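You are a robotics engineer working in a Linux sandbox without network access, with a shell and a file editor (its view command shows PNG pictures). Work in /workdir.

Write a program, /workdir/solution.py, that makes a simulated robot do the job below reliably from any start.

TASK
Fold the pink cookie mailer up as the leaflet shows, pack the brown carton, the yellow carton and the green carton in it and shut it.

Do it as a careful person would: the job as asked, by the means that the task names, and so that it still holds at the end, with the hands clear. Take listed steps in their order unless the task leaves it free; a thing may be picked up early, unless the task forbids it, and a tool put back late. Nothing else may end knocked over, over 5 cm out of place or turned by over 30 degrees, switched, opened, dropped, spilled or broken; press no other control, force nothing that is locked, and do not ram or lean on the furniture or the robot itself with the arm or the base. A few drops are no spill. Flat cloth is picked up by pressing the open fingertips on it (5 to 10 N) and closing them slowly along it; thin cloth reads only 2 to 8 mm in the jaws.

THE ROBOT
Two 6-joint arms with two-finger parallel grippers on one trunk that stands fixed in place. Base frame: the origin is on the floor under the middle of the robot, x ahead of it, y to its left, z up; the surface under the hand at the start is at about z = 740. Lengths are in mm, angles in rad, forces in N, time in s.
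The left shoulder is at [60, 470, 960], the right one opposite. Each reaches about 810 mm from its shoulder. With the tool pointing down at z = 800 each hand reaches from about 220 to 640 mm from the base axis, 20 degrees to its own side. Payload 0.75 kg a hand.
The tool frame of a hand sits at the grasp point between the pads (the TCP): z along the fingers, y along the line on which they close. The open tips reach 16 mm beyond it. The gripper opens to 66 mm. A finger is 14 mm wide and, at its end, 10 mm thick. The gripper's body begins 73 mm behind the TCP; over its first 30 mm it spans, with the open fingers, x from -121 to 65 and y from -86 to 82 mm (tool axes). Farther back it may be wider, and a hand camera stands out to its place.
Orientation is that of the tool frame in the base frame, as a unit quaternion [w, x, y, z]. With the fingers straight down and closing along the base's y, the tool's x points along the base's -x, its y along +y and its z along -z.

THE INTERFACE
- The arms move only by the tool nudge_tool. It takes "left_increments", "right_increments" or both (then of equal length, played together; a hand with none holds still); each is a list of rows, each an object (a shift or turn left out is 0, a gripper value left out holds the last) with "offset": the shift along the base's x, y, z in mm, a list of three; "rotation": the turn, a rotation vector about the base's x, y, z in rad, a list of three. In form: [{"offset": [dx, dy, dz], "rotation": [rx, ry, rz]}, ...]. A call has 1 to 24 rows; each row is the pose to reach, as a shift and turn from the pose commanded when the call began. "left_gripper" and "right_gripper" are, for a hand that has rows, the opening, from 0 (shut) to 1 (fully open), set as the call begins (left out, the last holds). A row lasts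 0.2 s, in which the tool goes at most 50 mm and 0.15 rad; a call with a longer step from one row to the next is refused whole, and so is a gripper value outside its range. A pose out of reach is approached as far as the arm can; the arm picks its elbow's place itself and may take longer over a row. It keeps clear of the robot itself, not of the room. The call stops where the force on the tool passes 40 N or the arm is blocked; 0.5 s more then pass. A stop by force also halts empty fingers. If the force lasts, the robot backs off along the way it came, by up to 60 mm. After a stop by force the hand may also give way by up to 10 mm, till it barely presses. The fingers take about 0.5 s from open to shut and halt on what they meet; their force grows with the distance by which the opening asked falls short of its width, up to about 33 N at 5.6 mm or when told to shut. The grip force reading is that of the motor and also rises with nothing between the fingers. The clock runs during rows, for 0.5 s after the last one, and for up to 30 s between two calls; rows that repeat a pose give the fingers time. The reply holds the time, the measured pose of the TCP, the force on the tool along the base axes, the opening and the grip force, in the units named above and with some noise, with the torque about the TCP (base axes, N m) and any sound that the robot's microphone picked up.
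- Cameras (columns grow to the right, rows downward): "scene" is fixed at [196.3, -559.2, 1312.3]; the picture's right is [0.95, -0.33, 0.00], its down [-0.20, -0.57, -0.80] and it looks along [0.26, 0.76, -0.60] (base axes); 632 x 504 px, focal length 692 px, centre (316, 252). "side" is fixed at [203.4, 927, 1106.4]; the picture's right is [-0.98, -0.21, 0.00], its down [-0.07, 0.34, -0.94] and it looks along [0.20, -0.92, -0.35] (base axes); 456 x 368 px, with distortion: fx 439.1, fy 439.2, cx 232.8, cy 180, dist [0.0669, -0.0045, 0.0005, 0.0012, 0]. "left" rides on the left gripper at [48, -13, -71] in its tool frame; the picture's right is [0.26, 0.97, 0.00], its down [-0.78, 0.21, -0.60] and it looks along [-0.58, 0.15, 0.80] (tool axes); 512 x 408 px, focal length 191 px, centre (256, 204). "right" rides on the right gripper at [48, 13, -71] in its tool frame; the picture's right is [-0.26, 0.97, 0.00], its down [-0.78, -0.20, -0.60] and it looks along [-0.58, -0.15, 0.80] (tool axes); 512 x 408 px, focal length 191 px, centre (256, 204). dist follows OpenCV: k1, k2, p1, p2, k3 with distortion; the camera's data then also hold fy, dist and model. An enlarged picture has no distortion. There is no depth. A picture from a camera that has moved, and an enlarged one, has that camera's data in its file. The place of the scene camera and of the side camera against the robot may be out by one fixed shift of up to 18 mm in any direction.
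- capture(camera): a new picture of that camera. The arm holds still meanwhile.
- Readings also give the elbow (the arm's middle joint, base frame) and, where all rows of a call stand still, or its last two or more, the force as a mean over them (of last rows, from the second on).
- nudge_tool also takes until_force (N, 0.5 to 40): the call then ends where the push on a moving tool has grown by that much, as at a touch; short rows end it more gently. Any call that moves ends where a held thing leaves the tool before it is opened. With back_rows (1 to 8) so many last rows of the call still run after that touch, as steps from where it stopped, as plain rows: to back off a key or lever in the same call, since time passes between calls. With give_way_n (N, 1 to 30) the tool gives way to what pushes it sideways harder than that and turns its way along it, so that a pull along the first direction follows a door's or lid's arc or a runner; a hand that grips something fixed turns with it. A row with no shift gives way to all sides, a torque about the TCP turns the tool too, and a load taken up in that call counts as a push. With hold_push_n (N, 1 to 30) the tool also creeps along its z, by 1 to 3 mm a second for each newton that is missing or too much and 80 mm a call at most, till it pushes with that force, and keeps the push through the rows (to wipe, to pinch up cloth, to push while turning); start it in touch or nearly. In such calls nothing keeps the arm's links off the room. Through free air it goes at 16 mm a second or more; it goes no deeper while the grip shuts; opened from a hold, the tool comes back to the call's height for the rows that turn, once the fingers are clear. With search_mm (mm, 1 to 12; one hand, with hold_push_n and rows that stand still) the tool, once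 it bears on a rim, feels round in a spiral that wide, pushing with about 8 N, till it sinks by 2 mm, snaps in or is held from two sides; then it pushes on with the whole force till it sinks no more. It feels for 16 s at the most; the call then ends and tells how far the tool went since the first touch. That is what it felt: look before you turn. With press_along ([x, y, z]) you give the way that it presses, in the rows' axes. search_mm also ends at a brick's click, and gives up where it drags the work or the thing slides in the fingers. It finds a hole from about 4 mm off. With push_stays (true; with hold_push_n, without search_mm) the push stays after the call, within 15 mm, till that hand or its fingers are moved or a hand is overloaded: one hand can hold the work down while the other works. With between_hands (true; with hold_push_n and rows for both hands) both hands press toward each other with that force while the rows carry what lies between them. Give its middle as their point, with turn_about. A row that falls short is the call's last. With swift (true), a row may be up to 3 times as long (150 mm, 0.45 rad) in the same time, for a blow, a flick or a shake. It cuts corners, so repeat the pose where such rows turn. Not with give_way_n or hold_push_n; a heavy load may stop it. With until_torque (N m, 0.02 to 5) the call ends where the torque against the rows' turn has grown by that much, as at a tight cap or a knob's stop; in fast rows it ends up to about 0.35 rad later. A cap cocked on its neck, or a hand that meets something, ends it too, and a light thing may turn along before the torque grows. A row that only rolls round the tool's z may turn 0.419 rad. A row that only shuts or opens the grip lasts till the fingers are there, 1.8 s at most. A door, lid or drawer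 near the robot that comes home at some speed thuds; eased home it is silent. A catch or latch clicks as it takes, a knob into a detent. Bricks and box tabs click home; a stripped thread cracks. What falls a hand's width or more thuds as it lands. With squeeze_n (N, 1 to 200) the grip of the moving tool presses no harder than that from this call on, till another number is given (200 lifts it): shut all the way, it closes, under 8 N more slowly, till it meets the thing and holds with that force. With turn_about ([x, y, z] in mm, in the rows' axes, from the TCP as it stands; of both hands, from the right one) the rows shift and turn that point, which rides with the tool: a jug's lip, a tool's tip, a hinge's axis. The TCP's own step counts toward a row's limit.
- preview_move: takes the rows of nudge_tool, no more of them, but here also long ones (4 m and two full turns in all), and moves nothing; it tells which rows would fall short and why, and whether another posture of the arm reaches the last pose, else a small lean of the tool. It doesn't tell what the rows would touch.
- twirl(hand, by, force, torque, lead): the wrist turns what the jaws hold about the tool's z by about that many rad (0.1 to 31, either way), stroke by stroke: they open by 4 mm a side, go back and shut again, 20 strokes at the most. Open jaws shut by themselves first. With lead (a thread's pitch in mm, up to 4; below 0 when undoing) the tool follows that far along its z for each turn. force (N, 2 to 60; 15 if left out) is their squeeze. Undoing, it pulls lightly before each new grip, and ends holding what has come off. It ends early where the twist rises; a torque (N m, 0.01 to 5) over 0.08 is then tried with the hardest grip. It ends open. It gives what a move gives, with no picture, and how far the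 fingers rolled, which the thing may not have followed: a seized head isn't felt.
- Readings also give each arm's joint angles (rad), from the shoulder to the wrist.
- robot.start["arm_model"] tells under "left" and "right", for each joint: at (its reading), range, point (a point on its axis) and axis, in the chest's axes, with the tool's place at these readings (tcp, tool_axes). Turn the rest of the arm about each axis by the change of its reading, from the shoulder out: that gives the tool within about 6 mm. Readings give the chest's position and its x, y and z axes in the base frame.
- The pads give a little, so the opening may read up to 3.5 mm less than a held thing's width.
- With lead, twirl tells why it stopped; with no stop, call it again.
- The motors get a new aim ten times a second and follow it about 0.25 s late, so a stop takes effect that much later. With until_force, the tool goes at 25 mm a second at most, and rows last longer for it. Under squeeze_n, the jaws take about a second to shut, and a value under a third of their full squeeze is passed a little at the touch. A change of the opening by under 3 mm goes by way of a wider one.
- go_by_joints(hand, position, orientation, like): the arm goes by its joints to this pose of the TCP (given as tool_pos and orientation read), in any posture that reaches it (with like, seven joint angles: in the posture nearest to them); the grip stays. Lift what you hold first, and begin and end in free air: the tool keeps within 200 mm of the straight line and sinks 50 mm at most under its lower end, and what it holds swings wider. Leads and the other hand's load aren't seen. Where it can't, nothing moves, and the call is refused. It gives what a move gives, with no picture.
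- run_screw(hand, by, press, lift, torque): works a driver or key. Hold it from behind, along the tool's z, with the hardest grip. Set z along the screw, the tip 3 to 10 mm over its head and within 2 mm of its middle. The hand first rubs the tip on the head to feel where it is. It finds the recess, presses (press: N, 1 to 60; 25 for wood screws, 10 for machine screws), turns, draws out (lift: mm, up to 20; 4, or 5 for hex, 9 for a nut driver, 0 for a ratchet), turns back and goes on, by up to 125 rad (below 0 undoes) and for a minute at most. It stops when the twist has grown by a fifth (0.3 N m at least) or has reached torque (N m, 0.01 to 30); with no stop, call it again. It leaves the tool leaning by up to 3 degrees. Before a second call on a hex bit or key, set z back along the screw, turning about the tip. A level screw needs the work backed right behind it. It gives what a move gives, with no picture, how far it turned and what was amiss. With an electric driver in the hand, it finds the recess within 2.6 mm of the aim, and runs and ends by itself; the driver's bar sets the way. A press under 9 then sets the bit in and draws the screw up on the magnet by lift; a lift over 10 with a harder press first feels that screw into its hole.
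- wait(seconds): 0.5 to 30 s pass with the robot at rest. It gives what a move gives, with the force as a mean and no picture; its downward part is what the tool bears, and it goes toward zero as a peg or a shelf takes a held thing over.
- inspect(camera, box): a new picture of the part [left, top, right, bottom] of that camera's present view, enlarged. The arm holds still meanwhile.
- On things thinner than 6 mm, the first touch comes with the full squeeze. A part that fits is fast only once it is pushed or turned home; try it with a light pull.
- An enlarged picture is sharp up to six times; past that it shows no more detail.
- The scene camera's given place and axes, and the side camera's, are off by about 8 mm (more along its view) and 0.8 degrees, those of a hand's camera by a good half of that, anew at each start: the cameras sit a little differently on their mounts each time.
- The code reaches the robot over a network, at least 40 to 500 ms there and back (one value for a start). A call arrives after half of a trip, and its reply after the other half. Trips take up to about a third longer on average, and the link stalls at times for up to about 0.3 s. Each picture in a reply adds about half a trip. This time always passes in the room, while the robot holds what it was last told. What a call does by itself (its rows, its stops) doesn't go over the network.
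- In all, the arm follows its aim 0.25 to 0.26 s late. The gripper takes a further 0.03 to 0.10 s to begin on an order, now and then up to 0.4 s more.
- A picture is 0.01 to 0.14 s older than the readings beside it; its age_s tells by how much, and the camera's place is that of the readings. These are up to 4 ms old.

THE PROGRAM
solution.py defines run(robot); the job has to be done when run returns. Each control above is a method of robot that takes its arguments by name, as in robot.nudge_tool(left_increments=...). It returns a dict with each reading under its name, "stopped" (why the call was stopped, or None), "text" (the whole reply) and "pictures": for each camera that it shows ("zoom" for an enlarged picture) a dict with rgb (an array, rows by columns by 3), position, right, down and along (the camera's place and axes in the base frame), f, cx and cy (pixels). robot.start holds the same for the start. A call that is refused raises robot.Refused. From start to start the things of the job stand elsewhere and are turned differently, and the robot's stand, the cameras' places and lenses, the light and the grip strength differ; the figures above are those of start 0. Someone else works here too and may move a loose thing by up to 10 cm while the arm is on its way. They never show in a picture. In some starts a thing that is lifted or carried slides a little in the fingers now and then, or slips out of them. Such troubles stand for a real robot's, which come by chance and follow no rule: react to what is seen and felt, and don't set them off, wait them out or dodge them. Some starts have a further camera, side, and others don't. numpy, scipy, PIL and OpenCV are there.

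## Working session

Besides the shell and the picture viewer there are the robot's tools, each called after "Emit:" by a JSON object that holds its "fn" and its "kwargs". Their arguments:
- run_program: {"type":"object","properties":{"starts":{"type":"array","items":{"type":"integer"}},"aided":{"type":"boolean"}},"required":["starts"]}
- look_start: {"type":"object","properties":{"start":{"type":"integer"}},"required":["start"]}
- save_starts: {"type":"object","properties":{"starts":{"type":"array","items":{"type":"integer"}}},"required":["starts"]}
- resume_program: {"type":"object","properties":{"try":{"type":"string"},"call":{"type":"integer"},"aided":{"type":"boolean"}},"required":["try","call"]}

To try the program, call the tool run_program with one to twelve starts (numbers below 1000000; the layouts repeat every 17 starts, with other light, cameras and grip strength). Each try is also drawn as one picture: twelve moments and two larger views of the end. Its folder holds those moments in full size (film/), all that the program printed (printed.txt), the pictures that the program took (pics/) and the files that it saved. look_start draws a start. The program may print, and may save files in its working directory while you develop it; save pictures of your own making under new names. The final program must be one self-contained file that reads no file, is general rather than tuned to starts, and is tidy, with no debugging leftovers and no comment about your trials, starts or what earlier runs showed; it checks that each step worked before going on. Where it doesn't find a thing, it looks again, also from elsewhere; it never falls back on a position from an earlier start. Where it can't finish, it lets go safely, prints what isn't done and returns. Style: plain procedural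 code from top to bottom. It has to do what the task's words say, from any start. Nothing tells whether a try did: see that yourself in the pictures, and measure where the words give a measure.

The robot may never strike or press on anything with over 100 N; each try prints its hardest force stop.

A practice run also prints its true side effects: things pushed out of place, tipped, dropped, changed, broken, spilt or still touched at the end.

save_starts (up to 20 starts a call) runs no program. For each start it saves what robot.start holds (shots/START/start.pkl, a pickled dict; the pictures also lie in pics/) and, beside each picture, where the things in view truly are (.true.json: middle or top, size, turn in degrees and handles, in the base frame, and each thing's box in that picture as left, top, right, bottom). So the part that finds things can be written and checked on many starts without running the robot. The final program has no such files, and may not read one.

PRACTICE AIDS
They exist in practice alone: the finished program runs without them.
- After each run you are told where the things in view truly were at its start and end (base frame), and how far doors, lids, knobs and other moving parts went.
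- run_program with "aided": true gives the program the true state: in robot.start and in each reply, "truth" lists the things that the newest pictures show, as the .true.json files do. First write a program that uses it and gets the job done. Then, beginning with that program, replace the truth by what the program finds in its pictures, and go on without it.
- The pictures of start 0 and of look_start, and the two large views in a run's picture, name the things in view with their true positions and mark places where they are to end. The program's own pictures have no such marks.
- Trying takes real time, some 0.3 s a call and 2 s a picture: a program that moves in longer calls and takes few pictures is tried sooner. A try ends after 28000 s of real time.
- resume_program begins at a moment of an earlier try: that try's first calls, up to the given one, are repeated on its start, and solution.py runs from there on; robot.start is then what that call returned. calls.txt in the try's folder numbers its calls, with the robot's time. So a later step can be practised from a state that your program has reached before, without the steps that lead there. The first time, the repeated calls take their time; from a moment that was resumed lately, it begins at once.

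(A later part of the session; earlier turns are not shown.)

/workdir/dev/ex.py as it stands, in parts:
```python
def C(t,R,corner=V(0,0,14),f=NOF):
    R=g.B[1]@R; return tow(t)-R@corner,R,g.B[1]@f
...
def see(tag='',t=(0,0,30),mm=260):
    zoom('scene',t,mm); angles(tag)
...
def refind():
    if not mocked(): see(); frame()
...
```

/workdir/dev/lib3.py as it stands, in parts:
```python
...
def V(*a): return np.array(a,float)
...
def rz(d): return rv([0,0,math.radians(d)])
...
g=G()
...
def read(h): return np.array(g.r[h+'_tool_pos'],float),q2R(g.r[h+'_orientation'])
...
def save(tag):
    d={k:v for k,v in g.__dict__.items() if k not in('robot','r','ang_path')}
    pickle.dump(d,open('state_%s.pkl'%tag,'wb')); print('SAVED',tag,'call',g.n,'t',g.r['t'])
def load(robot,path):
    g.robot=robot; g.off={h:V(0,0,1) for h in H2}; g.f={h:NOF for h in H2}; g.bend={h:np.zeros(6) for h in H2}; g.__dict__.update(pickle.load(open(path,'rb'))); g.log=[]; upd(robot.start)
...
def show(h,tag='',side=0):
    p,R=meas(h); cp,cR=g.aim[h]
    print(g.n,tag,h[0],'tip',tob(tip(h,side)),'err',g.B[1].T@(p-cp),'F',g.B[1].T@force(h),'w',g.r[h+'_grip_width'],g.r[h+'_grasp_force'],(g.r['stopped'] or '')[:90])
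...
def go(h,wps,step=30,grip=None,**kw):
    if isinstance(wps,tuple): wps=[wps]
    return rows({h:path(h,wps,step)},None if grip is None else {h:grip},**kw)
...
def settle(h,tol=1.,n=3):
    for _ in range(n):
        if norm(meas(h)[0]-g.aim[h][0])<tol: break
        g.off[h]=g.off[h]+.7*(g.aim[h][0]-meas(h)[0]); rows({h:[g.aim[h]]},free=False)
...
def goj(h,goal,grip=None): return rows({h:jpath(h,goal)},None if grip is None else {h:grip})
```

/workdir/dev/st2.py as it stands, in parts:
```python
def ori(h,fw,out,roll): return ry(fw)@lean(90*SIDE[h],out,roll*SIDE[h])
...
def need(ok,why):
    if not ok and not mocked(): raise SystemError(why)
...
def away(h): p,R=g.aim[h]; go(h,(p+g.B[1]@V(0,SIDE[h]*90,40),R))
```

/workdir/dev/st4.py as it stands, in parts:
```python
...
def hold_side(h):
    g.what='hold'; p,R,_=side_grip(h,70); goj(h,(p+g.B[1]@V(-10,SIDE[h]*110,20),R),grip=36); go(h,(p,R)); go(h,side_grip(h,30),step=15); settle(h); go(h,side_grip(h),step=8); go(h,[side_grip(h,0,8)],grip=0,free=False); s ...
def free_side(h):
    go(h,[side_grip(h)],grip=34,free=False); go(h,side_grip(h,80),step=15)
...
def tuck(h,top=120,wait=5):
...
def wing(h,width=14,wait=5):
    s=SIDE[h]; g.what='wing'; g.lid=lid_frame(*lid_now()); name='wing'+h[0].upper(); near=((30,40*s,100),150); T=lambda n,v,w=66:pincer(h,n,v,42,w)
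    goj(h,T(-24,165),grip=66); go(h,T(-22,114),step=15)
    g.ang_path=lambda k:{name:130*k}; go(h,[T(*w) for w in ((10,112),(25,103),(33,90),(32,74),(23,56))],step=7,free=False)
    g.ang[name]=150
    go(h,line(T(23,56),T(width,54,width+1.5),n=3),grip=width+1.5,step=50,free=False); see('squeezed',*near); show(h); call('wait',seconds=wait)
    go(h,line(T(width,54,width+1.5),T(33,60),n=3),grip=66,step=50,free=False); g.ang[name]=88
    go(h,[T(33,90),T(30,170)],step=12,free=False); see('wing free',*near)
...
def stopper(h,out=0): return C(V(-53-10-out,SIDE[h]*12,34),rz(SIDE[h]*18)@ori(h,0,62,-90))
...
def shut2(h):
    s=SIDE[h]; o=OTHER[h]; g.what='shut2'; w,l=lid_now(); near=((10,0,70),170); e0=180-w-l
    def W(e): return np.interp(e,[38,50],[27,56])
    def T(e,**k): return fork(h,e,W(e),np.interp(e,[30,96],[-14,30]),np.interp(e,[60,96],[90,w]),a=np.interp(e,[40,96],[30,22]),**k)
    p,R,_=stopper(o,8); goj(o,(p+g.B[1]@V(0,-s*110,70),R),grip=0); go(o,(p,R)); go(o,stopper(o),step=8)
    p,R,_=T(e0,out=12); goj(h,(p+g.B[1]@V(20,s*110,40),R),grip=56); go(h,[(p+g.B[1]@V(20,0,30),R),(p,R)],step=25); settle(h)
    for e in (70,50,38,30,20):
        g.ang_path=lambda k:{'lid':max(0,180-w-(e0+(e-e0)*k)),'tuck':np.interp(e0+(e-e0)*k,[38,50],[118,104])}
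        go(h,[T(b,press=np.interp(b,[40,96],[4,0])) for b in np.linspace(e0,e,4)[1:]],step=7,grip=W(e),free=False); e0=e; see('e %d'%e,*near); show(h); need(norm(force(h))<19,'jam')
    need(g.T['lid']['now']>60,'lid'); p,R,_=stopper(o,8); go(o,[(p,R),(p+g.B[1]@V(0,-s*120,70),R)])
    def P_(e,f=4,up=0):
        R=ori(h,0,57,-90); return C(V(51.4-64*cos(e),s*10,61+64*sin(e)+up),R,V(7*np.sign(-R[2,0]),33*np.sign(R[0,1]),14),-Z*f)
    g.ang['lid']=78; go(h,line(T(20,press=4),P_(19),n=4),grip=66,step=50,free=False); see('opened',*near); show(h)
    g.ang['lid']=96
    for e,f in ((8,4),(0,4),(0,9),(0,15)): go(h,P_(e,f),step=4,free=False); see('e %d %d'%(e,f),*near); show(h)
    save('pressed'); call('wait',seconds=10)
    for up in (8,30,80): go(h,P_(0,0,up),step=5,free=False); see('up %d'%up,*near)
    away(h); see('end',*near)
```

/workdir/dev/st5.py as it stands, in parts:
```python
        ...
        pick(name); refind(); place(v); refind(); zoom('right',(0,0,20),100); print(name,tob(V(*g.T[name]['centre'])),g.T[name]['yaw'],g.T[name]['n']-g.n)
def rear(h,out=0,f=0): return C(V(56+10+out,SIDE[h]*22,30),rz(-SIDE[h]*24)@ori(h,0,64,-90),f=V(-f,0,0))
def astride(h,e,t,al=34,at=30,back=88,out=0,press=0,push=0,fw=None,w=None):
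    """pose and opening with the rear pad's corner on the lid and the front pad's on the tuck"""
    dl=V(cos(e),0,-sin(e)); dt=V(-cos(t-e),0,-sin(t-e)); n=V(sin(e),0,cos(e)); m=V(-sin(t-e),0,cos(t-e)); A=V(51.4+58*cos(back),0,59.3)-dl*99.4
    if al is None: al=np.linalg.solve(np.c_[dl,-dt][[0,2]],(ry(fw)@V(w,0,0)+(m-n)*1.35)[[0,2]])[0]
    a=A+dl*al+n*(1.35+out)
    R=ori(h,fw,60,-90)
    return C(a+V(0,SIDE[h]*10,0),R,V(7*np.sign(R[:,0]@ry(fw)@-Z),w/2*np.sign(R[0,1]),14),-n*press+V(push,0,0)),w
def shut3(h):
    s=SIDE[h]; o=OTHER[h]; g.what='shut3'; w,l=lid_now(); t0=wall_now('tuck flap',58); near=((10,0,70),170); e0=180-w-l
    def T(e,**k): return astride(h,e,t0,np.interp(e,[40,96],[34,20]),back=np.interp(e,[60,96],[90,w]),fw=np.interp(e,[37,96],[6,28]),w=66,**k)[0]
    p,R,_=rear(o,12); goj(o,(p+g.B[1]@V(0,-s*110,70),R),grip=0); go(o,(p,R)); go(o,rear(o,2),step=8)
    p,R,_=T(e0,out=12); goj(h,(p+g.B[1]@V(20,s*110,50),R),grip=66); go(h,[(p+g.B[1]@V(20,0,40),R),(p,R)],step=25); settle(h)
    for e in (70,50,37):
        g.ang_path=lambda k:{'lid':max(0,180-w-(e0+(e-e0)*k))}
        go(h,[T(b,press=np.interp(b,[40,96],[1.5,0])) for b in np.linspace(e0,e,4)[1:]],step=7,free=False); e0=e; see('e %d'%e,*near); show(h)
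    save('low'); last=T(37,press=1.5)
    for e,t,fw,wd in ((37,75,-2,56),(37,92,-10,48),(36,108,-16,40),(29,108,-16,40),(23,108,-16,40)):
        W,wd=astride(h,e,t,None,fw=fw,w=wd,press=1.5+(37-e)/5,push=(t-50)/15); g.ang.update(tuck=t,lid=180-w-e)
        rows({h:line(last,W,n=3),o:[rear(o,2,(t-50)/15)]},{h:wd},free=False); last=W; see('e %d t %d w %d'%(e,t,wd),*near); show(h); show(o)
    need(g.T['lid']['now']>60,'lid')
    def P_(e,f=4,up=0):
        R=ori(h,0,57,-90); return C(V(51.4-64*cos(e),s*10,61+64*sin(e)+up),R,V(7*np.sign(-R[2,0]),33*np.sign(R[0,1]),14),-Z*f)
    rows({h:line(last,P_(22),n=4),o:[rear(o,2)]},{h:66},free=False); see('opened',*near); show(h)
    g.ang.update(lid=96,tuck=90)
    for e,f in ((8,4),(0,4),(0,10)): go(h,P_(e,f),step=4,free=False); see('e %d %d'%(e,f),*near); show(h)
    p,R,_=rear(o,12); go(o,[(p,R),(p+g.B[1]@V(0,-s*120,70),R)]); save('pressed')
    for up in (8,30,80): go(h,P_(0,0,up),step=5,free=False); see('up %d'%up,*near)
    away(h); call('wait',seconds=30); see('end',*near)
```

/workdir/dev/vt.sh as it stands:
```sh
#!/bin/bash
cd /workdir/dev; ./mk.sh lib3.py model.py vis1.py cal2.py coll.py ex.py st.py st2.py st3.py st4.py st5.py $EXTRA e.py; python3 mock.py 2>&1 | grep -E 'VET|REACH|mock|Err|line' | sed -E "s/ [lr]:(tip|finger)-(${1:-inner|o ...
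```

Emit:
{"fn": "resume_program", "kwargs": {"try": "089_start12", "call": 297, "aided": true}}

```text
start 12: the program ran to its end; ended at 1008 s after 169 calls; force stops 0; side effects: order box lid is still touched; order box right dust is still touched; picture: runs/096_start12/film.png
truly, at the start (base frame, mm): pink cookie mailer middle [359.0, 110.0, 741.0], turned -81.0 degrees; brown carton middle [499.0, -126.0, 754.0], turned -180.0 degrees; pink cookie mailer inside top [363.0, 111.0, 743.0], turned -81.0 degrees; yellow carton middle [381.0, -163.0, 754.0], turned 39.0 degrees; green carton middle [273.0, -218.0, 754.0], turned 24.0 degrees; orange star disc middle [368.0, -436.0, 760.0], turned -90.0 degrees; blue clover disc middle [448.0, -436.0, 760.0], turned -90.0 degrees; pink cookie mailer right inner wall middle [386.0, -74.0, 741.0], turned to -0.0 degrees (shut 90.0, open 0.0); wooden disc rest middle [368.0, -436.0, 749.0], turned -90.0 degrees; yellow flower disc middle [288.0, -436.0, 760.0], turned -90.0 degrees; pink cookie mailer right wall top middle [382.0, -43.0, 741.0], turned to -0.0 degrees (shut 90.0, open 0.0); pink cookie mailer front wall middle [279.0, 99.0, 741.0], turned to 0.0 degrees (shut 90.0, open 0.0); red press knob middle [543.0, -436.0, 754.0], turned -90.0 degrees; pink cookie mailer left front ear middle [264.0, 210.0, 741.0], turned to -0.0 degrees (shut 90.0, open 0.0); pink cookie mailer right outer wall middle [377.0, -11.0, 741.0], turned to -0.0 degrees (shut 90.0, open 0.0); pink cookie mailer right front ear middle [297.0, -12.0, 741.0], turned to -0.0 degrees (shut 90.0, open 0.0)
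truly, at the end (base frame, mm): pink cookie mailer middle [337.0, 25.0, 741.0], turned -91.0 degrees; brown carton middle [349.0, 32.0, 757.0], turned -91.0 degrees; pink cookie mailer inside top [341.0, 25.0, 743.0], turned -91.0 degrees; yellow carton middle [347.0, -23.0, 757.0], turned 93.0 degrees; green carton middle [341.0, 80.0, 757.0], turned -88.0 degrees; pink cookie mailer lid middle [372.0, 24.0, 847.0], turned to 16.0 degrees (shut 90.0, open 0.0); pink cookie mailer right lid wing middle [351.0, -57.0, 841.0], turned to 91.8 degrees (shut 90.0, open 0.0); pink cookie mailer back wall middle [388.0, 24.0, 771.0], turned to 91.3 degrees (shut 90.0, open 0.0); pink cookie mailer tuck flap middle [334.0, 25.0, 903.0], turned to 53.3 degrees (shut 90.0, open 0.0); pink cookie mailer right wall top middle [336.0, -65.0, 799.0], turned to 91.2 degrees (shut 90.0, open 0.0); pink cookie mailer right inner wall middle [336.0, -62.0, 771.0], turned to 88.1 degrees (shut 90.0, open 0.0); pink cookie mailer right back ear middle [365.0, -66.0, 769.0], turned to 89.5 degrees (shut 90.0, open 0.0); pink cookie mailer right outer wall middle [336.0, -69.0, 771.0], turned to 89.5 degrees (shut 90.0, open 0.0); pink cookie mailer front wall middle [285.0, 25.0, 770.0], turned to 89.8 degrees (shut 90.0, open 0.0); pink cookie mailer right front ear middle [307.0, -65.0, 769.0], turned to 89.4 degrees (shut 90.0, open 0.0); pink cookie mailer left lid wing middle [353.0, 108.0, 841.0], turned to 86.8 degrees (shut 90.0, open 0.0)
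truly, parts that move: pink cookie mailer right inner wall turns from 90 (shut) to 0 (open) degrees: -0 at the start, -0 to 111.3 on the way, 88.1 at the end; pink cookie mailer right wall top turns from 90 (shut) to 0 (open) degrees: -0 at the start, -0 to 96.7 on the way, 91.2 at the end; pink cookie mailer front wall turns from 90 (shut) to 0 (open) degrees: 0 at the start, 0 to 90.2 on the way, 89.8 at the end; pink cookie mailer left front ear turns from 90 (shut) to 0 (open) degrees: -0 at the start, -0 to 89.8 on the way, 89.4 at the end; pink cookie mailer right outer wall turns from 90 (shut) to 0 (open) degrees: -0 at the start, -0 to 90.5 on the way, 89.5 at the end; pink cookie mailer right front ear turns from 90 (shut) to 0 (open) degrees: -0 at the start, -0 to 90.1 on the way, 89.4 at the end; pink cookie mailer right lid wing turns from 90 (shut) to 0 (open) degrees: 0.9 at the start, -8.7 to 158.4 on the way, 91.8 at the end; pink cookie mailer left inner wall turns from 90 (shut) to 0 (open) degrees: 84.4 at the start, 84.4 to 89.5 on the way, 89.3 at the end
89.4  38.6] err [-1.  -0.5  0.5] F [-0.4 -2.2 13.8] w 8.8 32.7 
426  ANG bw=84 fw=90 llw=87 tf=53 [373.0, 15.0, 741.0] -3.0 0
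433 squeezed ANG bw=84? fw=90 llw=87 lid=-3 rlw=158 tf=53 [373.0, 16.0, 741.0] -3.0 0
433  r tip [ 55.8 -52.5 101.3] err [-0.4  1.4 -0.3] F [ 5.4  2.2 -0.6] w 15.9 0.3 
437 wing free ANG bw=84 fw=90 llw=87 rlw=88 tf=53? [373.0, 16.0, 741.0] -3.0 0
441  ANG bw=84? fw=90? llw=87 rlw=88 tf=53? [373.0, 16.0, 741.0] -3.0 0
SAVED wingR call 441 t 969.9
451 e 70 ANG bw=91 fw=90? llw=87 lid=3 rlw=88 tf=53 [359.0, 18.0, 741.0] -6.0 0
451  r tip [ -0.5  -7.5 143.3] err [-0.8 -0.9 -0.9] F [ 5.5  3.7 -2.2] w 66.0 0.3 
453 e 50 ANG bw=91 fw=90? llw=87 lid=3 rlw=88 tf=53 [337.0, 21.0, 741.0] -8.0 0
453  r tip [-23.2  -7.4 122.9] err [-0.9 -0.8 -1.2] F [ 4.6  4.  -1.9] w 66.0 0.0 
455 e 37 ANG bw=91 fw=90 llw=87 lid=4 rlw=88 tf=56 [330.0, 25.0, 741.0] -10.0 0
455  r tip [-32.1  -7.9 108.8] err [-0.1 -1.3 -0.2] F [3.  1.2 2.4] w 66.0 0.3 
SAVED low call 455 t 996.9
457 e 37 t 75 w 56 ANG bw=91 fw=90 llw=87 rlw=88 tf=53 [324.0, 27.0, 741.0] -5.0 0
457  r tip [-25.6  -8.9 102.5] err [ 1.  -2.3 -2.7] F [ 2.5  4.2 -2. ] w 55.9 0.0 
457  l tip [62.5 19.2 32.8] err [-5.2 -3.   2.9] F [ 2.3 -0.7  0.2] w 0.0 25.6 
459 e 37 t 92 w 48 ANG bw=91 fw=90 llw=87 lid=7 rlw=90 tf=53 [331.0, 26.0, 742.0] -3.0 0
459  r tip [-21.4  -8.6 100.5] err [ 2.1 -2.  -1.8] F [2.3 4.2 0.6] w 48.5 3.0 
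459  l tip [60.7 18.1 33.1] err [-7.  -4.1  3.2] F [-4.3  2.   1.7] w 0.0 25.9 
461 e 36 t 108 w 40 ANG bw=91 fw=90 llw=87 lid=13 rlw=92 tf=53 [336.0, 24.0, 742.0] -1.0 0
461  r tip [-17.1  -9.   97.1] err [ 2.9 -2.4 -2.5] F [0.2 1.6 2.2] w 46.9 31.0 
461  l tip [57.9 17.  30.3] err [-9.7 -5.3  0.4] F [-5.   2.6  2. ] w 0.0 25.8 
463 e 29 t 108 w 40 ANG bw=91 fw=90 llw=87 lid=15 rlw=92 tf=53 [337.0, 24.0, 741.0] -1.0 0
463  r tip [-18.1  -8.3  96.4] err [ 4.1 -1.7  4.7] F [-1.6 -2.4 12.9] w 46.9 30.9 
463  l tip [57.9 17.  30.3] err [-9.7 -5.3  0.4] F [-3.5  2.3  1.8] w 0.0 25.6 
465 e 23 t 108 w 40 ANG bw=91 fw=90 llw=87 lid=16 rlw=92 tf=53 [337.0, 25.0, 742.0] -1.0 0
465  r tip [-19.5  -7.7  95.2] err [ 4.1 -1.2 10. ] F [-3.5 -5.2 17. ] w 46.8 30.3 
465  l tip [57.8 17.  29.4] err [-9.8 -5.3 -0.5] F [-3.1  1.1  1.5] w 0.0 25.9 
ABORT lid
465  l tip [57.8 17.  29.4] err [-9.8 -5.3 -0.5] F [-3.1  1.1  1.5] w 0.0 25.9 
465  r tip [-19.5  -7.7  95.2] err [ 4.1 -1.2 10. ] F [-3.5 -5.2 17. ] w 46.8 30.3 
466 abort ANG bw=91 fw=90 llw=87 lid=16 rlw=92 tf=53 [337.0, 25.0, 741.0] -1.0 0
```

```bash
cd /workdir; head -48 runs/096_start12/printed.txt | cut -c1-170
```

```text
298  ANG bw=86? fw=90? lbe=89? lfe=89 liw=85 low=90 lwt=95 rbe=89 rfe=89 riw=89 row=90 rwt=91 [371.0, 24.0, 741.0] 0.0 0
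307 picked r tip [-103.4 -247.7   14. ] err [ 0.9 -0.6 -1.3] F [-0.1  0.4  4.1] w 39.4 13.0 
309  ANG bw=86? fw=90? [371.0, 24.0, 741.0] 0.0 0
318 down r tip [ 2.3 42.7 19.3] err [-0.9  0.4 -0.8] F [0.2 3.  3.6] w 38.8 15.4 
326  ANG bw=86 fw=90 [370.0, 29.0, 741.0] -1.0 0
green carton [-8.5 54.  15.3] -86.0 0
331 picked r tip [ 129.9 -213.3   14.1] err [ 0.5 -0.3 -1.2] F [-2.8 -3.   3. ] w 39.4 11.5 
333  ANG bw=86? fw=90? [370.0, 29.0, 741.0] -1.0 0
340 down r tip [  1.7 -44.6  17.3] err [-1.4 -2.9 -2.7] F [-0.4 -2.1  1.6] w 38.9 15.6 
348  ANG bw=86 fw=90 [369.0, 16.0, 741.0] -1.0 0
yellow carton [  6.1 -37.5  15.3] 92.0 0
358 nudged ANG bw=86 fw=90 [369.0, 16.0, 741.0] -1.0 0
367 picked r tip [ 129.  -197.8   17.3] err [1.1 2.2 1.9] F [-4.  -4.5  1.2] w 39.3 12.2 
369  ANG bw=86? fw=90? [369.0, 16.0, 741.0] -1.0 0
375 down r tip [ 2.1  7.6 33.9] err [-1.2  6.9 13.8] F [-2.3  5.3 18.3] w 39.1 12.8 
379  ANG bw=85 fw=90 [370.0, 15.0, 741.0] -1.0 0
brown carton [ 5.1 12.5 15.3] -92.0 0
SAVED packed call 380 t 854.9
388 held r tip [-23.8 -88.4  38.8] err [-0.   1.   0.8] F [-1.3  0.4 12.3] w 8.5 32.5 
389  ANG bw=85 fw=90 [370.0, 16.0, 742.0] -1.0 0
394 pinched l tip [ 65.9  56.3 188.5] err [ 0.1  0.4 -1. ] F [1.4 0.6 2.6] w 1.7 33.1 
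396 tuck 100 ANG bw=85? fw=90 lid=-10 tf=98 [373.0, 15.0, 742.0] -2.0 0
396  l tip [ 54.2  54.1 158.6] err [-3.  -1.8  0.9] F [-5.8  3.4  4.5] w 1.8 32.3 
401 tuck free ANG bw=84 fw=90 tf=53? [372.0, 14.0, 742.0] -2.0 0
402  ANG bw=84 fw=90 tf=53? [372.0, 14.0, 742.0] -2.0 0
407 squeezed ANG bw=84? fw=90 llw=157 tf=53? [374.0, 13.0, 742.0] -3.0 0
407  l tip [57.  55.2 99.2] err [ 0.6  1.2 -2.4] F [ 5.1 -1.7  0. ] w 15.9 1.2 
411 wing free ANG bw=84 fw=90 llw=87 tf=53? [374.0, 13.0, 742.0] -3.0 0
415  ANG bw=84? fw=90? llw=87 tf=53? [373.0, 13.0, 741.0] -3.0 0
425 held l tip [-24.8  89.4  38.6] err [-1.  -0.5  0.5] F [-0.4 -2.2 13.8] w 8.8 32.7 
426  ANG bw=84 fw=90 llw=87 tf=53 [373.0, 15.0, 741.0] -3.0 0
433 squeezed ANG bw=84? fw=90 llw=87 lid=-3 rlw=158 tf=53 [373.0, 16.0, 741.0] -3.0 0
433  r tip [ 55.8 -52.5 101.3] err [-0.4  1.4 -0.3] F [ 5.4  2.2 -0.6] w 15.9 0.3 
437 wing free ANG bw=84 fw=90 llw=87 rlw=88 tf=53? [373.0, 16.0, 741.0] -3.0 0
441  ANG bw=84? fw=90? llw=87 rlw=88 tf=53? [373.0, 16.0, 741.0] -3.0 0
SAVED wingR call 441 t 969.9
451 e 70 ANG bw=91 fw=90? llw=87 lid=3 rlw=88 tf=53 [359.0, 18.0, 741.0] -6.0 0
451  r tip [ -0.5  -7.5 143.3] err [-0.8 -0.9 -0.9] F [ 5.5  3.7 -2.2] w 66.0 0.3 
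453 e 50 ANG bw=91 fw=90? llw=87 lid=3 rlw=88 tf=53 [337.0, 21.0, 741.0] -8.0 0
453  r tip [-23.2  -7.4 122.9] err [-0.9 -0.8 -1.2] F [ 4.6  4.  -1.9] w 66.0 0.0 
455 e 37 ANG bw=91 fw=90 llw=87 lid=4 rlw=88 tf=56 [330.0, 25.0, 741.0] -10.0 0
455  r tip [-32.1  -7.9 108.8] err [-0.1 -1.3 -0.2] F [3.  1.2 2.4] w 66.0 0.3 
SAVED low call 455 t 996.9
457 e 37 t 75 w 56 ANG bw=91 fw=90 llw=87 rlw=88 tf=53 [324.0, 27.0, 741.0] -5.0 0
457  r tip [-25.6  -8.9 102.5] err [ 1.  -2.3 -2.7] F [ 2.5  4.2 -2. ] w 55.9 0.0 
457  l tip [62.5 19.2 32.8] err [-5.2 -3.   2.9] F [ 2.3 -0.7  0.2] w 0.0 25.6 
459 e 37 t 92 w 48 ANG bw=91 fw=90 llw=87 lid=7 rlw=90 tf=53 [331.0, 26.0, 742.0] -3.0 0
459  r tip [-21.4  -8.6 100.5] err [ 2.1 -2.  -1.8] F [2.3 4.2 0.6] w 48.5 3.0 
```

```bash
cd /workdir/dev; python3 - <<'E'
s=open('st5.py').read()
a=s.index("    p,R,_=rear(o,12); goj(o"); b=s.index("    for e,t,fw,wd in")
s=s[:a]+"""    p,R,_=stopper(o,8); goj(o,(p+g.B[1]@V(0,-s*110,70),R),grip=0); go(o,(p,R)); go(o,stopper(o),step=8)
    p,R,_=T(e0,out=12); goj(h,(p+g.B[1]@V(20,s*110,50),R),grip=66); go(h,[(p+g.B[1]@V(20,0,40),R),(p,R)],step=25); settle(h)
    for e in (60,33,12):
        g.ang_path=lambda k:{'lid':max(0,180-w-(e0+(e-e0)*k))}
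        go(h,[T(b,press=np.interp(b,[40,96],[3,0])) for b in np.linspace(e0,e,5)[1:]],step=7,free=False); e0=e; see('e %d'%e,*near); show(h)
        if e==33: p,R,_=stopper(o,8); go(o,[(p,R),(p+g.B[1]@V(0,-s*120,20),R)])
    g.ang['lid']=48; go(h,[T(30),T(45),T(50,out=25)],step=12,free=False); refind(); save('low'); shut4(h)
def shut4(h):
    s=SIDE[h]; o=OTHER[h]; near=((10,0,70),170); g.what='shut4'
    p,R,_=rear(o,12); goj(o,(p+g.B[1]@V(0,-s*110,70),R),grip=0); go(o,(p,R)); go(o,rear(o,0),step=8)
    last=astride(h,37,55,34,fw=6,w=66,press=1)[0]; go(h,astride(h,37,55,34,fw=6,w=66,out=22)[0],step=12); settle(h); go(h,last,step=6,free=False); see('astride',*near)
"""+s[b:]
s=s.replace("rear(o,2,","rear(o,0,").replace("rear(o,2)","rear(o,0)")
open('st5.py','w').write(s)
E
cat > e.py <<'E'
def main(robot):
    load(robot,'/workdir/runs/096_start12/state_wingR.pkl'); g.leaf=600; refind(); need(g.T['right lid wing']['now']>80,'replay'); shut3('right')
E
./vt.sh 'inner|outer|top|wing|fear|bear|lid|tuck|back|front'
```

```text
UNDEFINED w in shut4
   VET 453 shut3 r:rail-lid -2@0/7 r:rail-tuck 3@0/7 r:rail-wingR 2@0/7
   REACH 455 shut4 left 4 5 [0.52, 1.2, 0.9, 1.1, 1.38, -1.89]
   REACH 456 shut4 left 0 2 [0.53, 1.17, 0.95, 1.11, 1.36, -1.92]
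  File "/workdir/dev/mock.py", line 21, in <module>
    ns['main'](r); print('mock time %.0f s, calls %d'%(r.t,g.n))
  File "solution.py", line 874, in main
  File "solution.py", line 856, in shut3
  File "solution.py", line 862, in shut4
NameError: name 'w' is not defined. Did you mean: 'W'?
```

Emit:
{"fn": "resume_program", "kwargs": {"try": "096_start12", "call": 441, "aided": true}}

```text
start 12: the program ran to its end; ended at 968 s after 2 calls; force stops 1, the hardest at 40 N; side effects: none; picture: runs/097_start12/film.png
truly, at the start (base frame, mm): pink cookie mailer middle [359.0, 110.0, 741.0], turned -81.0 degrees; brown carton middle [499.0, -126.0, 754.0], turned -180.0 degrees; pink cookie mailer inside top [363.0, 111.0, 743.0], turned -81.0 degrees; yellow carton middle [381.0, -163.0, 754.0], turned 39.0 degrees; green carton middle [273.0, -218.0, 754.0], turned 24.0 degrees; orange star disc middle [368.0, -436.0, 760.0], turned -90.0 degrees; blue clover disc middle [448.0, -436.0, 760.0], turned -90.0 degrees; pink cookie mailer right inner wall middle [386.0, -74.0, 741.0], turned to -0.0 degrees (shut 90.0, open 0.0); wooden disc rest middle [368.0, -436.0, 749.0], turned -90.0 degrees; yellow flower disc middle [288.0, -436.0, 760.0], turned -90.0 degrees; pink cookie mailer right wall top middle [382.0, -43.0, 741.0], turned to -0.0 degrees (shut 90.0, open 0.0); pink cookie mailer front wall middle [279.0, 99.0, 741.0], turned to 0.0 degrees (shut 90.0, open 0.0); red press knob middle [543.0, -436.0, 754.0], turned -90.0 degrees; pink cookie mailer left front ear middle [264.0, 210.0, 741.0], turned to -0.0 degrees (shut 90.0, open 0.0); pink cookie mailer right outer wall middle [377.0, -11.0, 741.0], turned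 to -0.0 degrees (shut 90.0, open 0.0); pink cookie mailer right front ear middle [297.0, -12.0, 741.0], turned to -0.0 degrees (shut 90.0, open 0.0)
truly, at the end (base frame, mm): pink cookie mailer middle [439.0, 84.0, 741.0], turned -131.0 degrees; brown carton middle [487.0, -84.0, 754.0], turned -170.0 degrees; pink cookie mailer inside top [442.0, 81.0, 743.0], turned -131.0 degrees; yellow carton middle [403.0, 22.0, 763.0], turned 111.0 degrees; green carton middle [270.0, -242.0, 754.0], turned 21.0 degrees; pink cookie mailer right lid wing middle [417.0, -33.0, 849.0], turned to 1.0 degrees (shut 90.0, open 0.0); pink cookie mailer front wall middle [400.0, 118.0, 770.0], turned to 89.9 degrees (shut 90.0, open 0.0); pink cookie mailer tuck flap middle [489.0, 40.0, 924.0], turned to -0.0 degrees (shut 90.0, open 0.0); pink cookie mailer left wall top middle [498.0, 152.0, 799.0], turned to 91.6 degrees (shut 90.0, open 0.0); pink cookie mailer left front ear middle [476.0, 171.0, 769.0], turned to 89.4 degrees (shut 90.0, open 0.0); pink cookie mailer right back ear middle [404.0, -5.0, 771.0], turned to 89.4 degrees (shut 90.0, open 0.0); pink cookie mailer right wall top middle [380.0, 16.0, 799.0], turned to 93.9 degrees (shut 90.0, open 0.0); pink cookie mailer lid middle [485.0, 44.0, 849.0], turned to 0.5 degrees (shut 90.0, open 0.0); pink cookie mailer left inner wall middle [495.0, 149.0, 771.0], turned to 87.7 degrees (shut 90.0, open 0.0); pink cookie mailer left outer wall middle [500.0, 155.0, 771.0], turned to 89.5 degrees (shut 90.0, open 0.0); pink cookie mailer right outer wall middle [378.0, 13.0, 771.0], turned to 89.5 degrees (shut 90.0, open 0.0)
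truly, parts that move: pink cookie mailer right inner wall turns from 90 (shut) to 0 (open) degrees: -0 at the start, -0 to 88.7 on the way, 85.4 at the end; pink cookie mailer right wall top turns from 90 (shut) to 0 (open) degrees: -0 at the start, -0 to 94.2 on the way, 93.9 at the end; pink cookie mailer front wall turns from 90 (shut) to 0 (open) degrees: 0 at the start, 0 to 89.9 on the way, 89.9 at the end; pink cookie mailer left front ear turns from 90 (shut) to 0 (open) degrees: -0 at the start, -0 to 89.4 on the way, 89.4 at the end; pink cookie mailer right outer wall turns from 90 (shut) to 0 (open) degrees: -0 at the start, -0 to 90.5 on the way, 89.5 at the end; pink cookie mailer right front ear turns from 90 (shut) to 0 (open) degrees: -0 at the start, -0 to -0 on the way, -0 at the end; pink cookie mailer right lid wing turns from 90 (shut) to 0 (open) degrees: 0.8 at the start, 0.7 to 1.1 on the way, 1 at the end; pink cookie mailer left wall top turns from 90 (shut) to 0 (open) degrees: 94.7 at the start, 91.6 to 94.7 on the way, 91.6 at the end
442  ANG bw=84? fw=90 llw=87 [439.0, 84.0, 741.0] -41.0 0
ABORT replay
442  l tip [-139.3   23.9  155.4] err [ 1.2 -1.  -1.9] F [ 4.7 -1.8 -1.6] w 34.4 0.1 
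442  r tip [ 135.5 -162.8  154.5] err [-16.7  27.   52.8] F [ 1.7  3.7 -2. ] w 66.0 0.1 
443 abort ANG bw=84? fw=90 llw=87? [439.0, 84.0, 741.0] -41.0 0
```

```bash
cd /workdir/dev; python3 - <<'E'
s=open('st5.py').read()
s=s.replace("g.what='shut4'","g.what='shut4'; w=90").replace("C(V(56+10+out,SIDE[h]*22,30),rz(-SIDE[h]*24)@ori(h,0,64,-90)","C(V(56+10+out,SIDE[h]*20,26),rz(-SIDE[h]*22)@ori(h,0,54,-90)")
open('st5.py','w').write(s)
E
cat > e.py <<'E'
def main(robot):
    load(robot,'/workdir/runs/089_start12/state_sideR.pkl'); g.leaf=600; refind(); need(g.T['right wall top']['now']>75,'replay'); g.only=('lid','tuck','back wall','front wall')
    g.ang.update(front=90,back=86,fearL=90,fearR=90,bearL=90,bearR=90,topL=90,topR=90,innerL=90,innerR=90,outerL=90,outerR=90); A=globals()['angles']; S=globals()['show']; globals()['angles']=globals()['show']=lambda *a,**k:None
    hold_side('right'); refind(); tuck('left',100,.5); g.ang['tuck']=58; refind(); wing('left',14,.5)
    free_side('right'); away('right'); refind(); hold_side('left'); refind(); wing('right',14,.5); free_side('left'); away('left'); globals().update(angles=A,show=S); refind(); save('wingR'); shut3('right')
E
./vt.sh 'inner|outer|top|wing|fear|bear|lid|tuck|back|front'; python3 -c "
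import pickle,numpy as np; print(np.array(pickle.load(open('/workdir/shots/12/start.pkl','rb'))['arm_model']['left']['range']).round(2).tolist())"
```

```text
   VET 346 shut3 l:plate-stand 9@4/5
   VET 355 shut3 l:plate-stand 9@0/6
   VET 358 shut3 r:rail-lid -1@0/7 r:rail-wingR 3@0/7
   VET 371 shut4 r:cam-lid 3@2/3
mock time 169 s, calls 393
[[-3.05, 3.05], [-1.82, 1.22], [0.0, 0.0], [0.03, 3.11], [-3.05, 3.05], [-1.83, 2.2], [-3.05, 3.05]]
```

```bash
cd /workdir; ls; ls runs | tail -5; wc -l dev/*.py; cat dev/e.py
```

```text
__pycache__
dev
pics
runs
shots
solution.py
start0
v
093_start12
094_start12
095_start12
096_start12
097_start12
    18 dev/an.py
    12 dev/an10.py
     7 dev/an11.py
     9 dev/an12.py
    11 dev/an13.py
    12 dev/an14.py
    14 dev/an2.py
    27 dev/an3.py
    13 dev/an4.py
    32 dev/an5.py
    23 dev/an6.py
    24 dev/an7.py
    14 dev/an8.py
    19 dev/an9.py
    70 dev/cal2.py
     8 dev/chk.py
    66 dev/coll.py
     5 dev/e.py
   113 dev/ex.py
    37 dev/fit0.py
    15 dev/geo.py
    80 dev/lib0.py
   147 dev/lib1.py
   173 dev/lib2.py
   190 dev/lib3.py
    13 dev/m2.py
    21 dev/mock.py
    48 dev/model.py
     8 dev/o1.py
     4 dev/o2.py
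    55 dev/opt.py
    17 dev/outl.py
    14 dev/sheet.py
    65 dev/st.py
    73 dev/st2.py
    40 dev/st3.py
    85 dev/st4.py
    58 dev/st5.py
    13 dev/top.py
    19 dev/top2.py
    21 dev/util.py
    64 dev/vis1.py
  1757 total
def main(robot):
    load(robot,'/workdir/runs/089_start12/state_sideR.pkl'); g.leaf=600; refind(); need(g.T['right wall top']['now']>75,'replay'); g.only=('lid','tuck','back wall','front wall')
    g.ang.update(front=90,back=86,fearL=90,fearR=90,bearL=90,bearR=90,topL=90,topR=90,innerL=90,innerR=90,outerL=90,outerR=90); A=globals()['angles']; S=globals()['show']; globals()['angles']=globals()['show']=lambda *a,**k:None
    hold_side('right'); refind(); tuck('left',100,.5); g.ang['tuck']=58; refind(); wing('left',14,.5)
    free_side('right'); away('right'); refind(); hold_side('left'); refind(); wing('right',14,.5); free_side('left'); away('left'); globals().update(angles=A,show=S); refind(); save('wingR'); shut3('right')
```

Emit:
{"fn": "resume_program", "kwargs": {"try": "089_start12", "call": 297, "aided": true}}

```text
start 12: the program ran to its end; ended at 898 s after 116 calls; force stops 0; side effects: none; picture: runs/098_start12/film.png
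truly, at the start (base frame, mm): pink cookie mailer middle [359.0, 110.0, 741.0], turned -81.0 degrees; brown carton middle [499.0, -126.0, 754.0], turned -180.0 degrees; pink cookie mailer inside top [363.0, 111.0, 743.0], turned -81.0 degrees; yellow carton middle [381.0, -163.0, 754.0], turned 39.0 degrees; green carton middle [273.0, -218.0, 754.0], turned 24.0 degrees; orange star disc middle [368.0, -436.0, 760.0], turned -90.0 degrees; blue clover disc middle [448.0, -436.0, 760.0], turned -90.0 degrees; pink cookie mailer right inner wall middle [386.0, -74.0, 741.0], turned to -0.0 degrees (shut 90.0, open 0.0); wooden disc rest middle [368.0, -436.0, 749.0], turned -90.0 degrees; yellow flower disc middle [288.0, -436.0, 760.0], turned -90.0 degrees; pink cookie mailer right wall top middle [382.0, -43.0, 741.0], turned to -0.0 degrees (shut 90.0, open 0.0); pink cookie mailer front wall middle [279.0, 99.0, 741.0], turned to 0.0 degrees (shut 90.0, open 0.0); red press knob middle [543.0, -436.0, 754.0], turned -90.0 degrees; pink cookie mailer left front ear middle [264.0, 210.0, 741.0], turned to -0.0 degrees (shut 90.0, open 0.0); pink cookie mailer right outer wall middle [377.0, -11.0, 741.0], turned to -0.0 degrees (shut 90.0, open 0.0); pink cookie mailer right front ear middle [297.0, -12.0, 741.0], turned to -0.0 degrees (shut 90.0, open 0.0)
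truly, at the end (base frame, mm): pink cookie mailer middle [380.0, -29.0, 741.0], turned -117.0 degrees; brown carton middle [487.0, -84.0, 754.0], turned -170.0 degrees; yellow carton middle [498.0, -194.0, 754.0], turned 6.0 degrees; green carton middle [269.0, -226.0, 754.0], turned 31.0 degrees; pink cookie mailer tuck flap middle [330.0, -3.0, 855.0], turned to 42.1 degrees (shut 90.0, open 0.0); pink cookie mailer right lid wing middle [340.0, -101.0, 812.0], turned to 89.3 degrees (shut 90.0, open 0.0); pink cookie mailer lid middle [388.0, -33.0, 829.0], turned to 52.9 degrees (shut 90.0, open 0.0); pink cookie mailer right wall top middle [339.0, -109.0, 799.0], turned to 90.5 degrees (shut 90.0, open 0.0); pink cookie mailer left wall top middle [421.0, 52.0, 799.0], turned to 93.8 degrees (shut 90.0, open 0.0); pink cookie mailer left lid wing middle [415.0, 46.0, 812.0], turned to 88.1 degrees (shut 90.0, open 0.0); pink cookie mailer left outer wall middle [422.0, 55.0, 771.0], turned to 89.6 degrees (shut 90.0, open 0.0); pink cookie mailer left inner wall middle [419.0, 48.0, 771.0], turned to 85.4 degrees (shut 90.0, open 0.0); pink cookie mailer right inner wall middle [341.0, -106.0, 771.0], turned to 88.8 degrees (shut 90.0, open 0.0); pink cookie mailer right outer wall middle [337.0, -112.0, 771.0], turned to 89.5 degrees (shut 90.0, open 0.0); pink cookie mailer front wall middle [334.0, -6.0, 770.0], turned to 91.3 degrees (shut 90.0, open 0.0); pink cookie mailer back wall middle [425.0, -52.0, 771.0], turned to 91.3 degrees (shut 90.0, open 0.0)
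truly, parts that move: pink cookie mailer right inner wall turns from 90 (shut) to 0 (open) degrees: -0 at the start, -0 to 89.4 on the way, 88.8 at the end; pink cookie mailer right wall top turns from 90 (shut) to 0 (open) degrees: -0 at the start, -0 to 92 on the way, 90.5 at the end; pink cookie mailer front wall turns from 90 (shut) to 0 (open) degrees: 0 at the start, 0 to 91.3 on the way, 91.3 at the end; pink cookie mailer left front ear turns from 90 (shut) to 0 (open) degrees: -0 at the start, -0 to 91.1 on the way, 89.5 at the end; pink cookie mailer right outer wall turns from 90 (shut) to 0 (open) degrees: -0 at the start, -0 to 90.3 on the way, 89.5 at the end; pink cookie mailer right front ear turns from 90 (shut) to 0 (open) degrees: -0 at the start, -0 to -0 on the way, -0 at the end; pink cookie mailer right lid wing turns from 90 (shut) to 0 (open) degrees: 0.8 at the start, -6.3 to 162.5 on the way, 89.3 at the end; pink cookie mailer left wall top turns from 90 (shut) to 0 (open) degrees: 94.7 at the start, 89.5 to 94.7 on the way, 93.8 at the end
 w 66.3 1.1 
376  ANG bw=91 fw=91? llw=88 lid=16 rlw=90 tf=46 [374.0, 25.0, 742.0] -2.0 1
SAVED low call 376 t 823.4
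385 astride ANG bw=91 fw=91 llw=89 lid=62 rlw=89 tf=47 [381.0, -25.0, 741.0] -28.0 0
387 e 37 t 75 w 56 ANG bw=91 fw=91 llw=89 lid=62 rlw=89 tf=47 [381.0, -25.0, 741.0] -28.0 0
387  r tip [-27.   -6.5 101. ] err [-0.4  0.1 -4.2] F [ 4.6  2.5 -2.3] w 56.2 0.5 
387  l tip [81.7 13.9 64.9] err [15.2 -5.8 38.7] F [ 7.3  0.4 14. ] w 0.1 25.6 
389 e 37 t 92 w 48 ANG bw=91 fw=91 llw=89 lid=62 rlw=89 tf=60 [379.0, -26.0, 741.0] -28.0 0
389  r tip [-23.8  -6.3  99.1] err [-0.4  0.4 -3.2] F [ 2.6  3.6 -1.8] w 48.4 0.5 
389  l tip [78.5 13.9 64.2] err [12.2 -5.8 38. ] F [ 3.9  2.7 16.8] w 0.1 25.6 
391 e 36 t 108 w 40 ANG bw=91 fw=91 llw=89 lid=66 rlw=89 tf=60 [380.0, -28.0, 741.0] -27.0 0
391  r tip [-22.3  -6.2  95.9] err [-2.3  0.4 -3.8] F [-1.7  1.8  5.6] w 40.6 1.4 
391  l tip [77.6 13.4 64.3] err [11.3 -6.2 37.9] F [ 2.9  5.  20.4] w 0.1 25.8 
393 e 29 t 108 w 40 ANG bw=91 fw=91 llw=89 lid=72 rlw=89 tf=57 [380.0, -29.0, 741.0] -27.0 0
393  r tip [-24.8  -6.1  87.6] err [-2.5  0.5 -4. ] F [0.5 2.8 4. ] w 40.4 0.6 
393  l tip [77.2 13.5 64.4] err [10.9 -6.2 38. ] F [ 3.4  4.7 21.1] w 0.1 26.2 
395 e 23 t 108 w 40 ANG bw=91 fw=91 llw=89 lid=77 rlw=89 tf=54 [380.0, -29.0, 741.0] -27.0 0
395  r tip [-25.4  -8.3  79.1] err [-1.7 -1.6 -5.8] F [0.6 1.5 3.6] w 39.9 0.1 
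395  l tip [77.2 13.4 64.5] err [11.  -6.3 38.2] F [ 6.6  5.  22.3] w 0.1 25.9 
397 opened ANG bw=91 fw=91 llw=89 lid=77 rlw=89 tf=54 [380.0, -29.0, 741.0] -27.0 0
397  r tip [-45.8  -8.1  82.9] err [-5.1 -1.7 -7.7] F [ 0.3 -1.4 -0.7] w 66.2 0.0 
399 e 8 4 ANG bw=91 fw=91 llw=89 lid=86 rlw=89 tf=51 [380.0, -29.0, 741.0] -27.0 0
399  r tip [-49.6  -5.9  69.9] err [-4.8  0.4 -5.7] F [1.5 1.8 5.6] w 66.2 0.0 
401 e 0 4 ANG bw=91 fw=91 llw=89 lid=86 rlw=89 tf=44 [380.0, -29.0, 741.0] -27.0 0
401  r tip [-49.1  -3.9  68.4] err [-3.8  2.3  1.5] F [-1.6 -3.4 10.7] w 66.2 0.1 
403 e 0 10 ANG bw=91 fw=91 llw=89 lid=87 rlw=89 tf=37 [380.0, -29.0, 741.0] -27.0 0
403  r tip [-49.4  -4.1  67.1] err [-4.   2.1  0.3] F [ 1.9  1.5 15.1] w 66.2 0.0 
SAVED pressed call 404 t 857.1
406 up 8 ANG bw=91 fw=91 llw=89 lid=84 rlw=89 tf=42 [380.0, -29.0, 741.0] -27.0 0
408 up 30 ANG bw=91 fw=91 llw=88 lid=73 rlw=89 tf=42 [380.0, -29.0, 741.0] -27.0 0
410 up 80 ANG bw=91? fw=91 llw=88 lid=53 rlw=89 tf=42 [380.0, -29.0, 741.0] -27.0 0
413 end ANG bw=91? fw=91? llw=88 lid=53 rlw=89 tf=42 [380.0, -29.0, 741.0] -27.0 0
```

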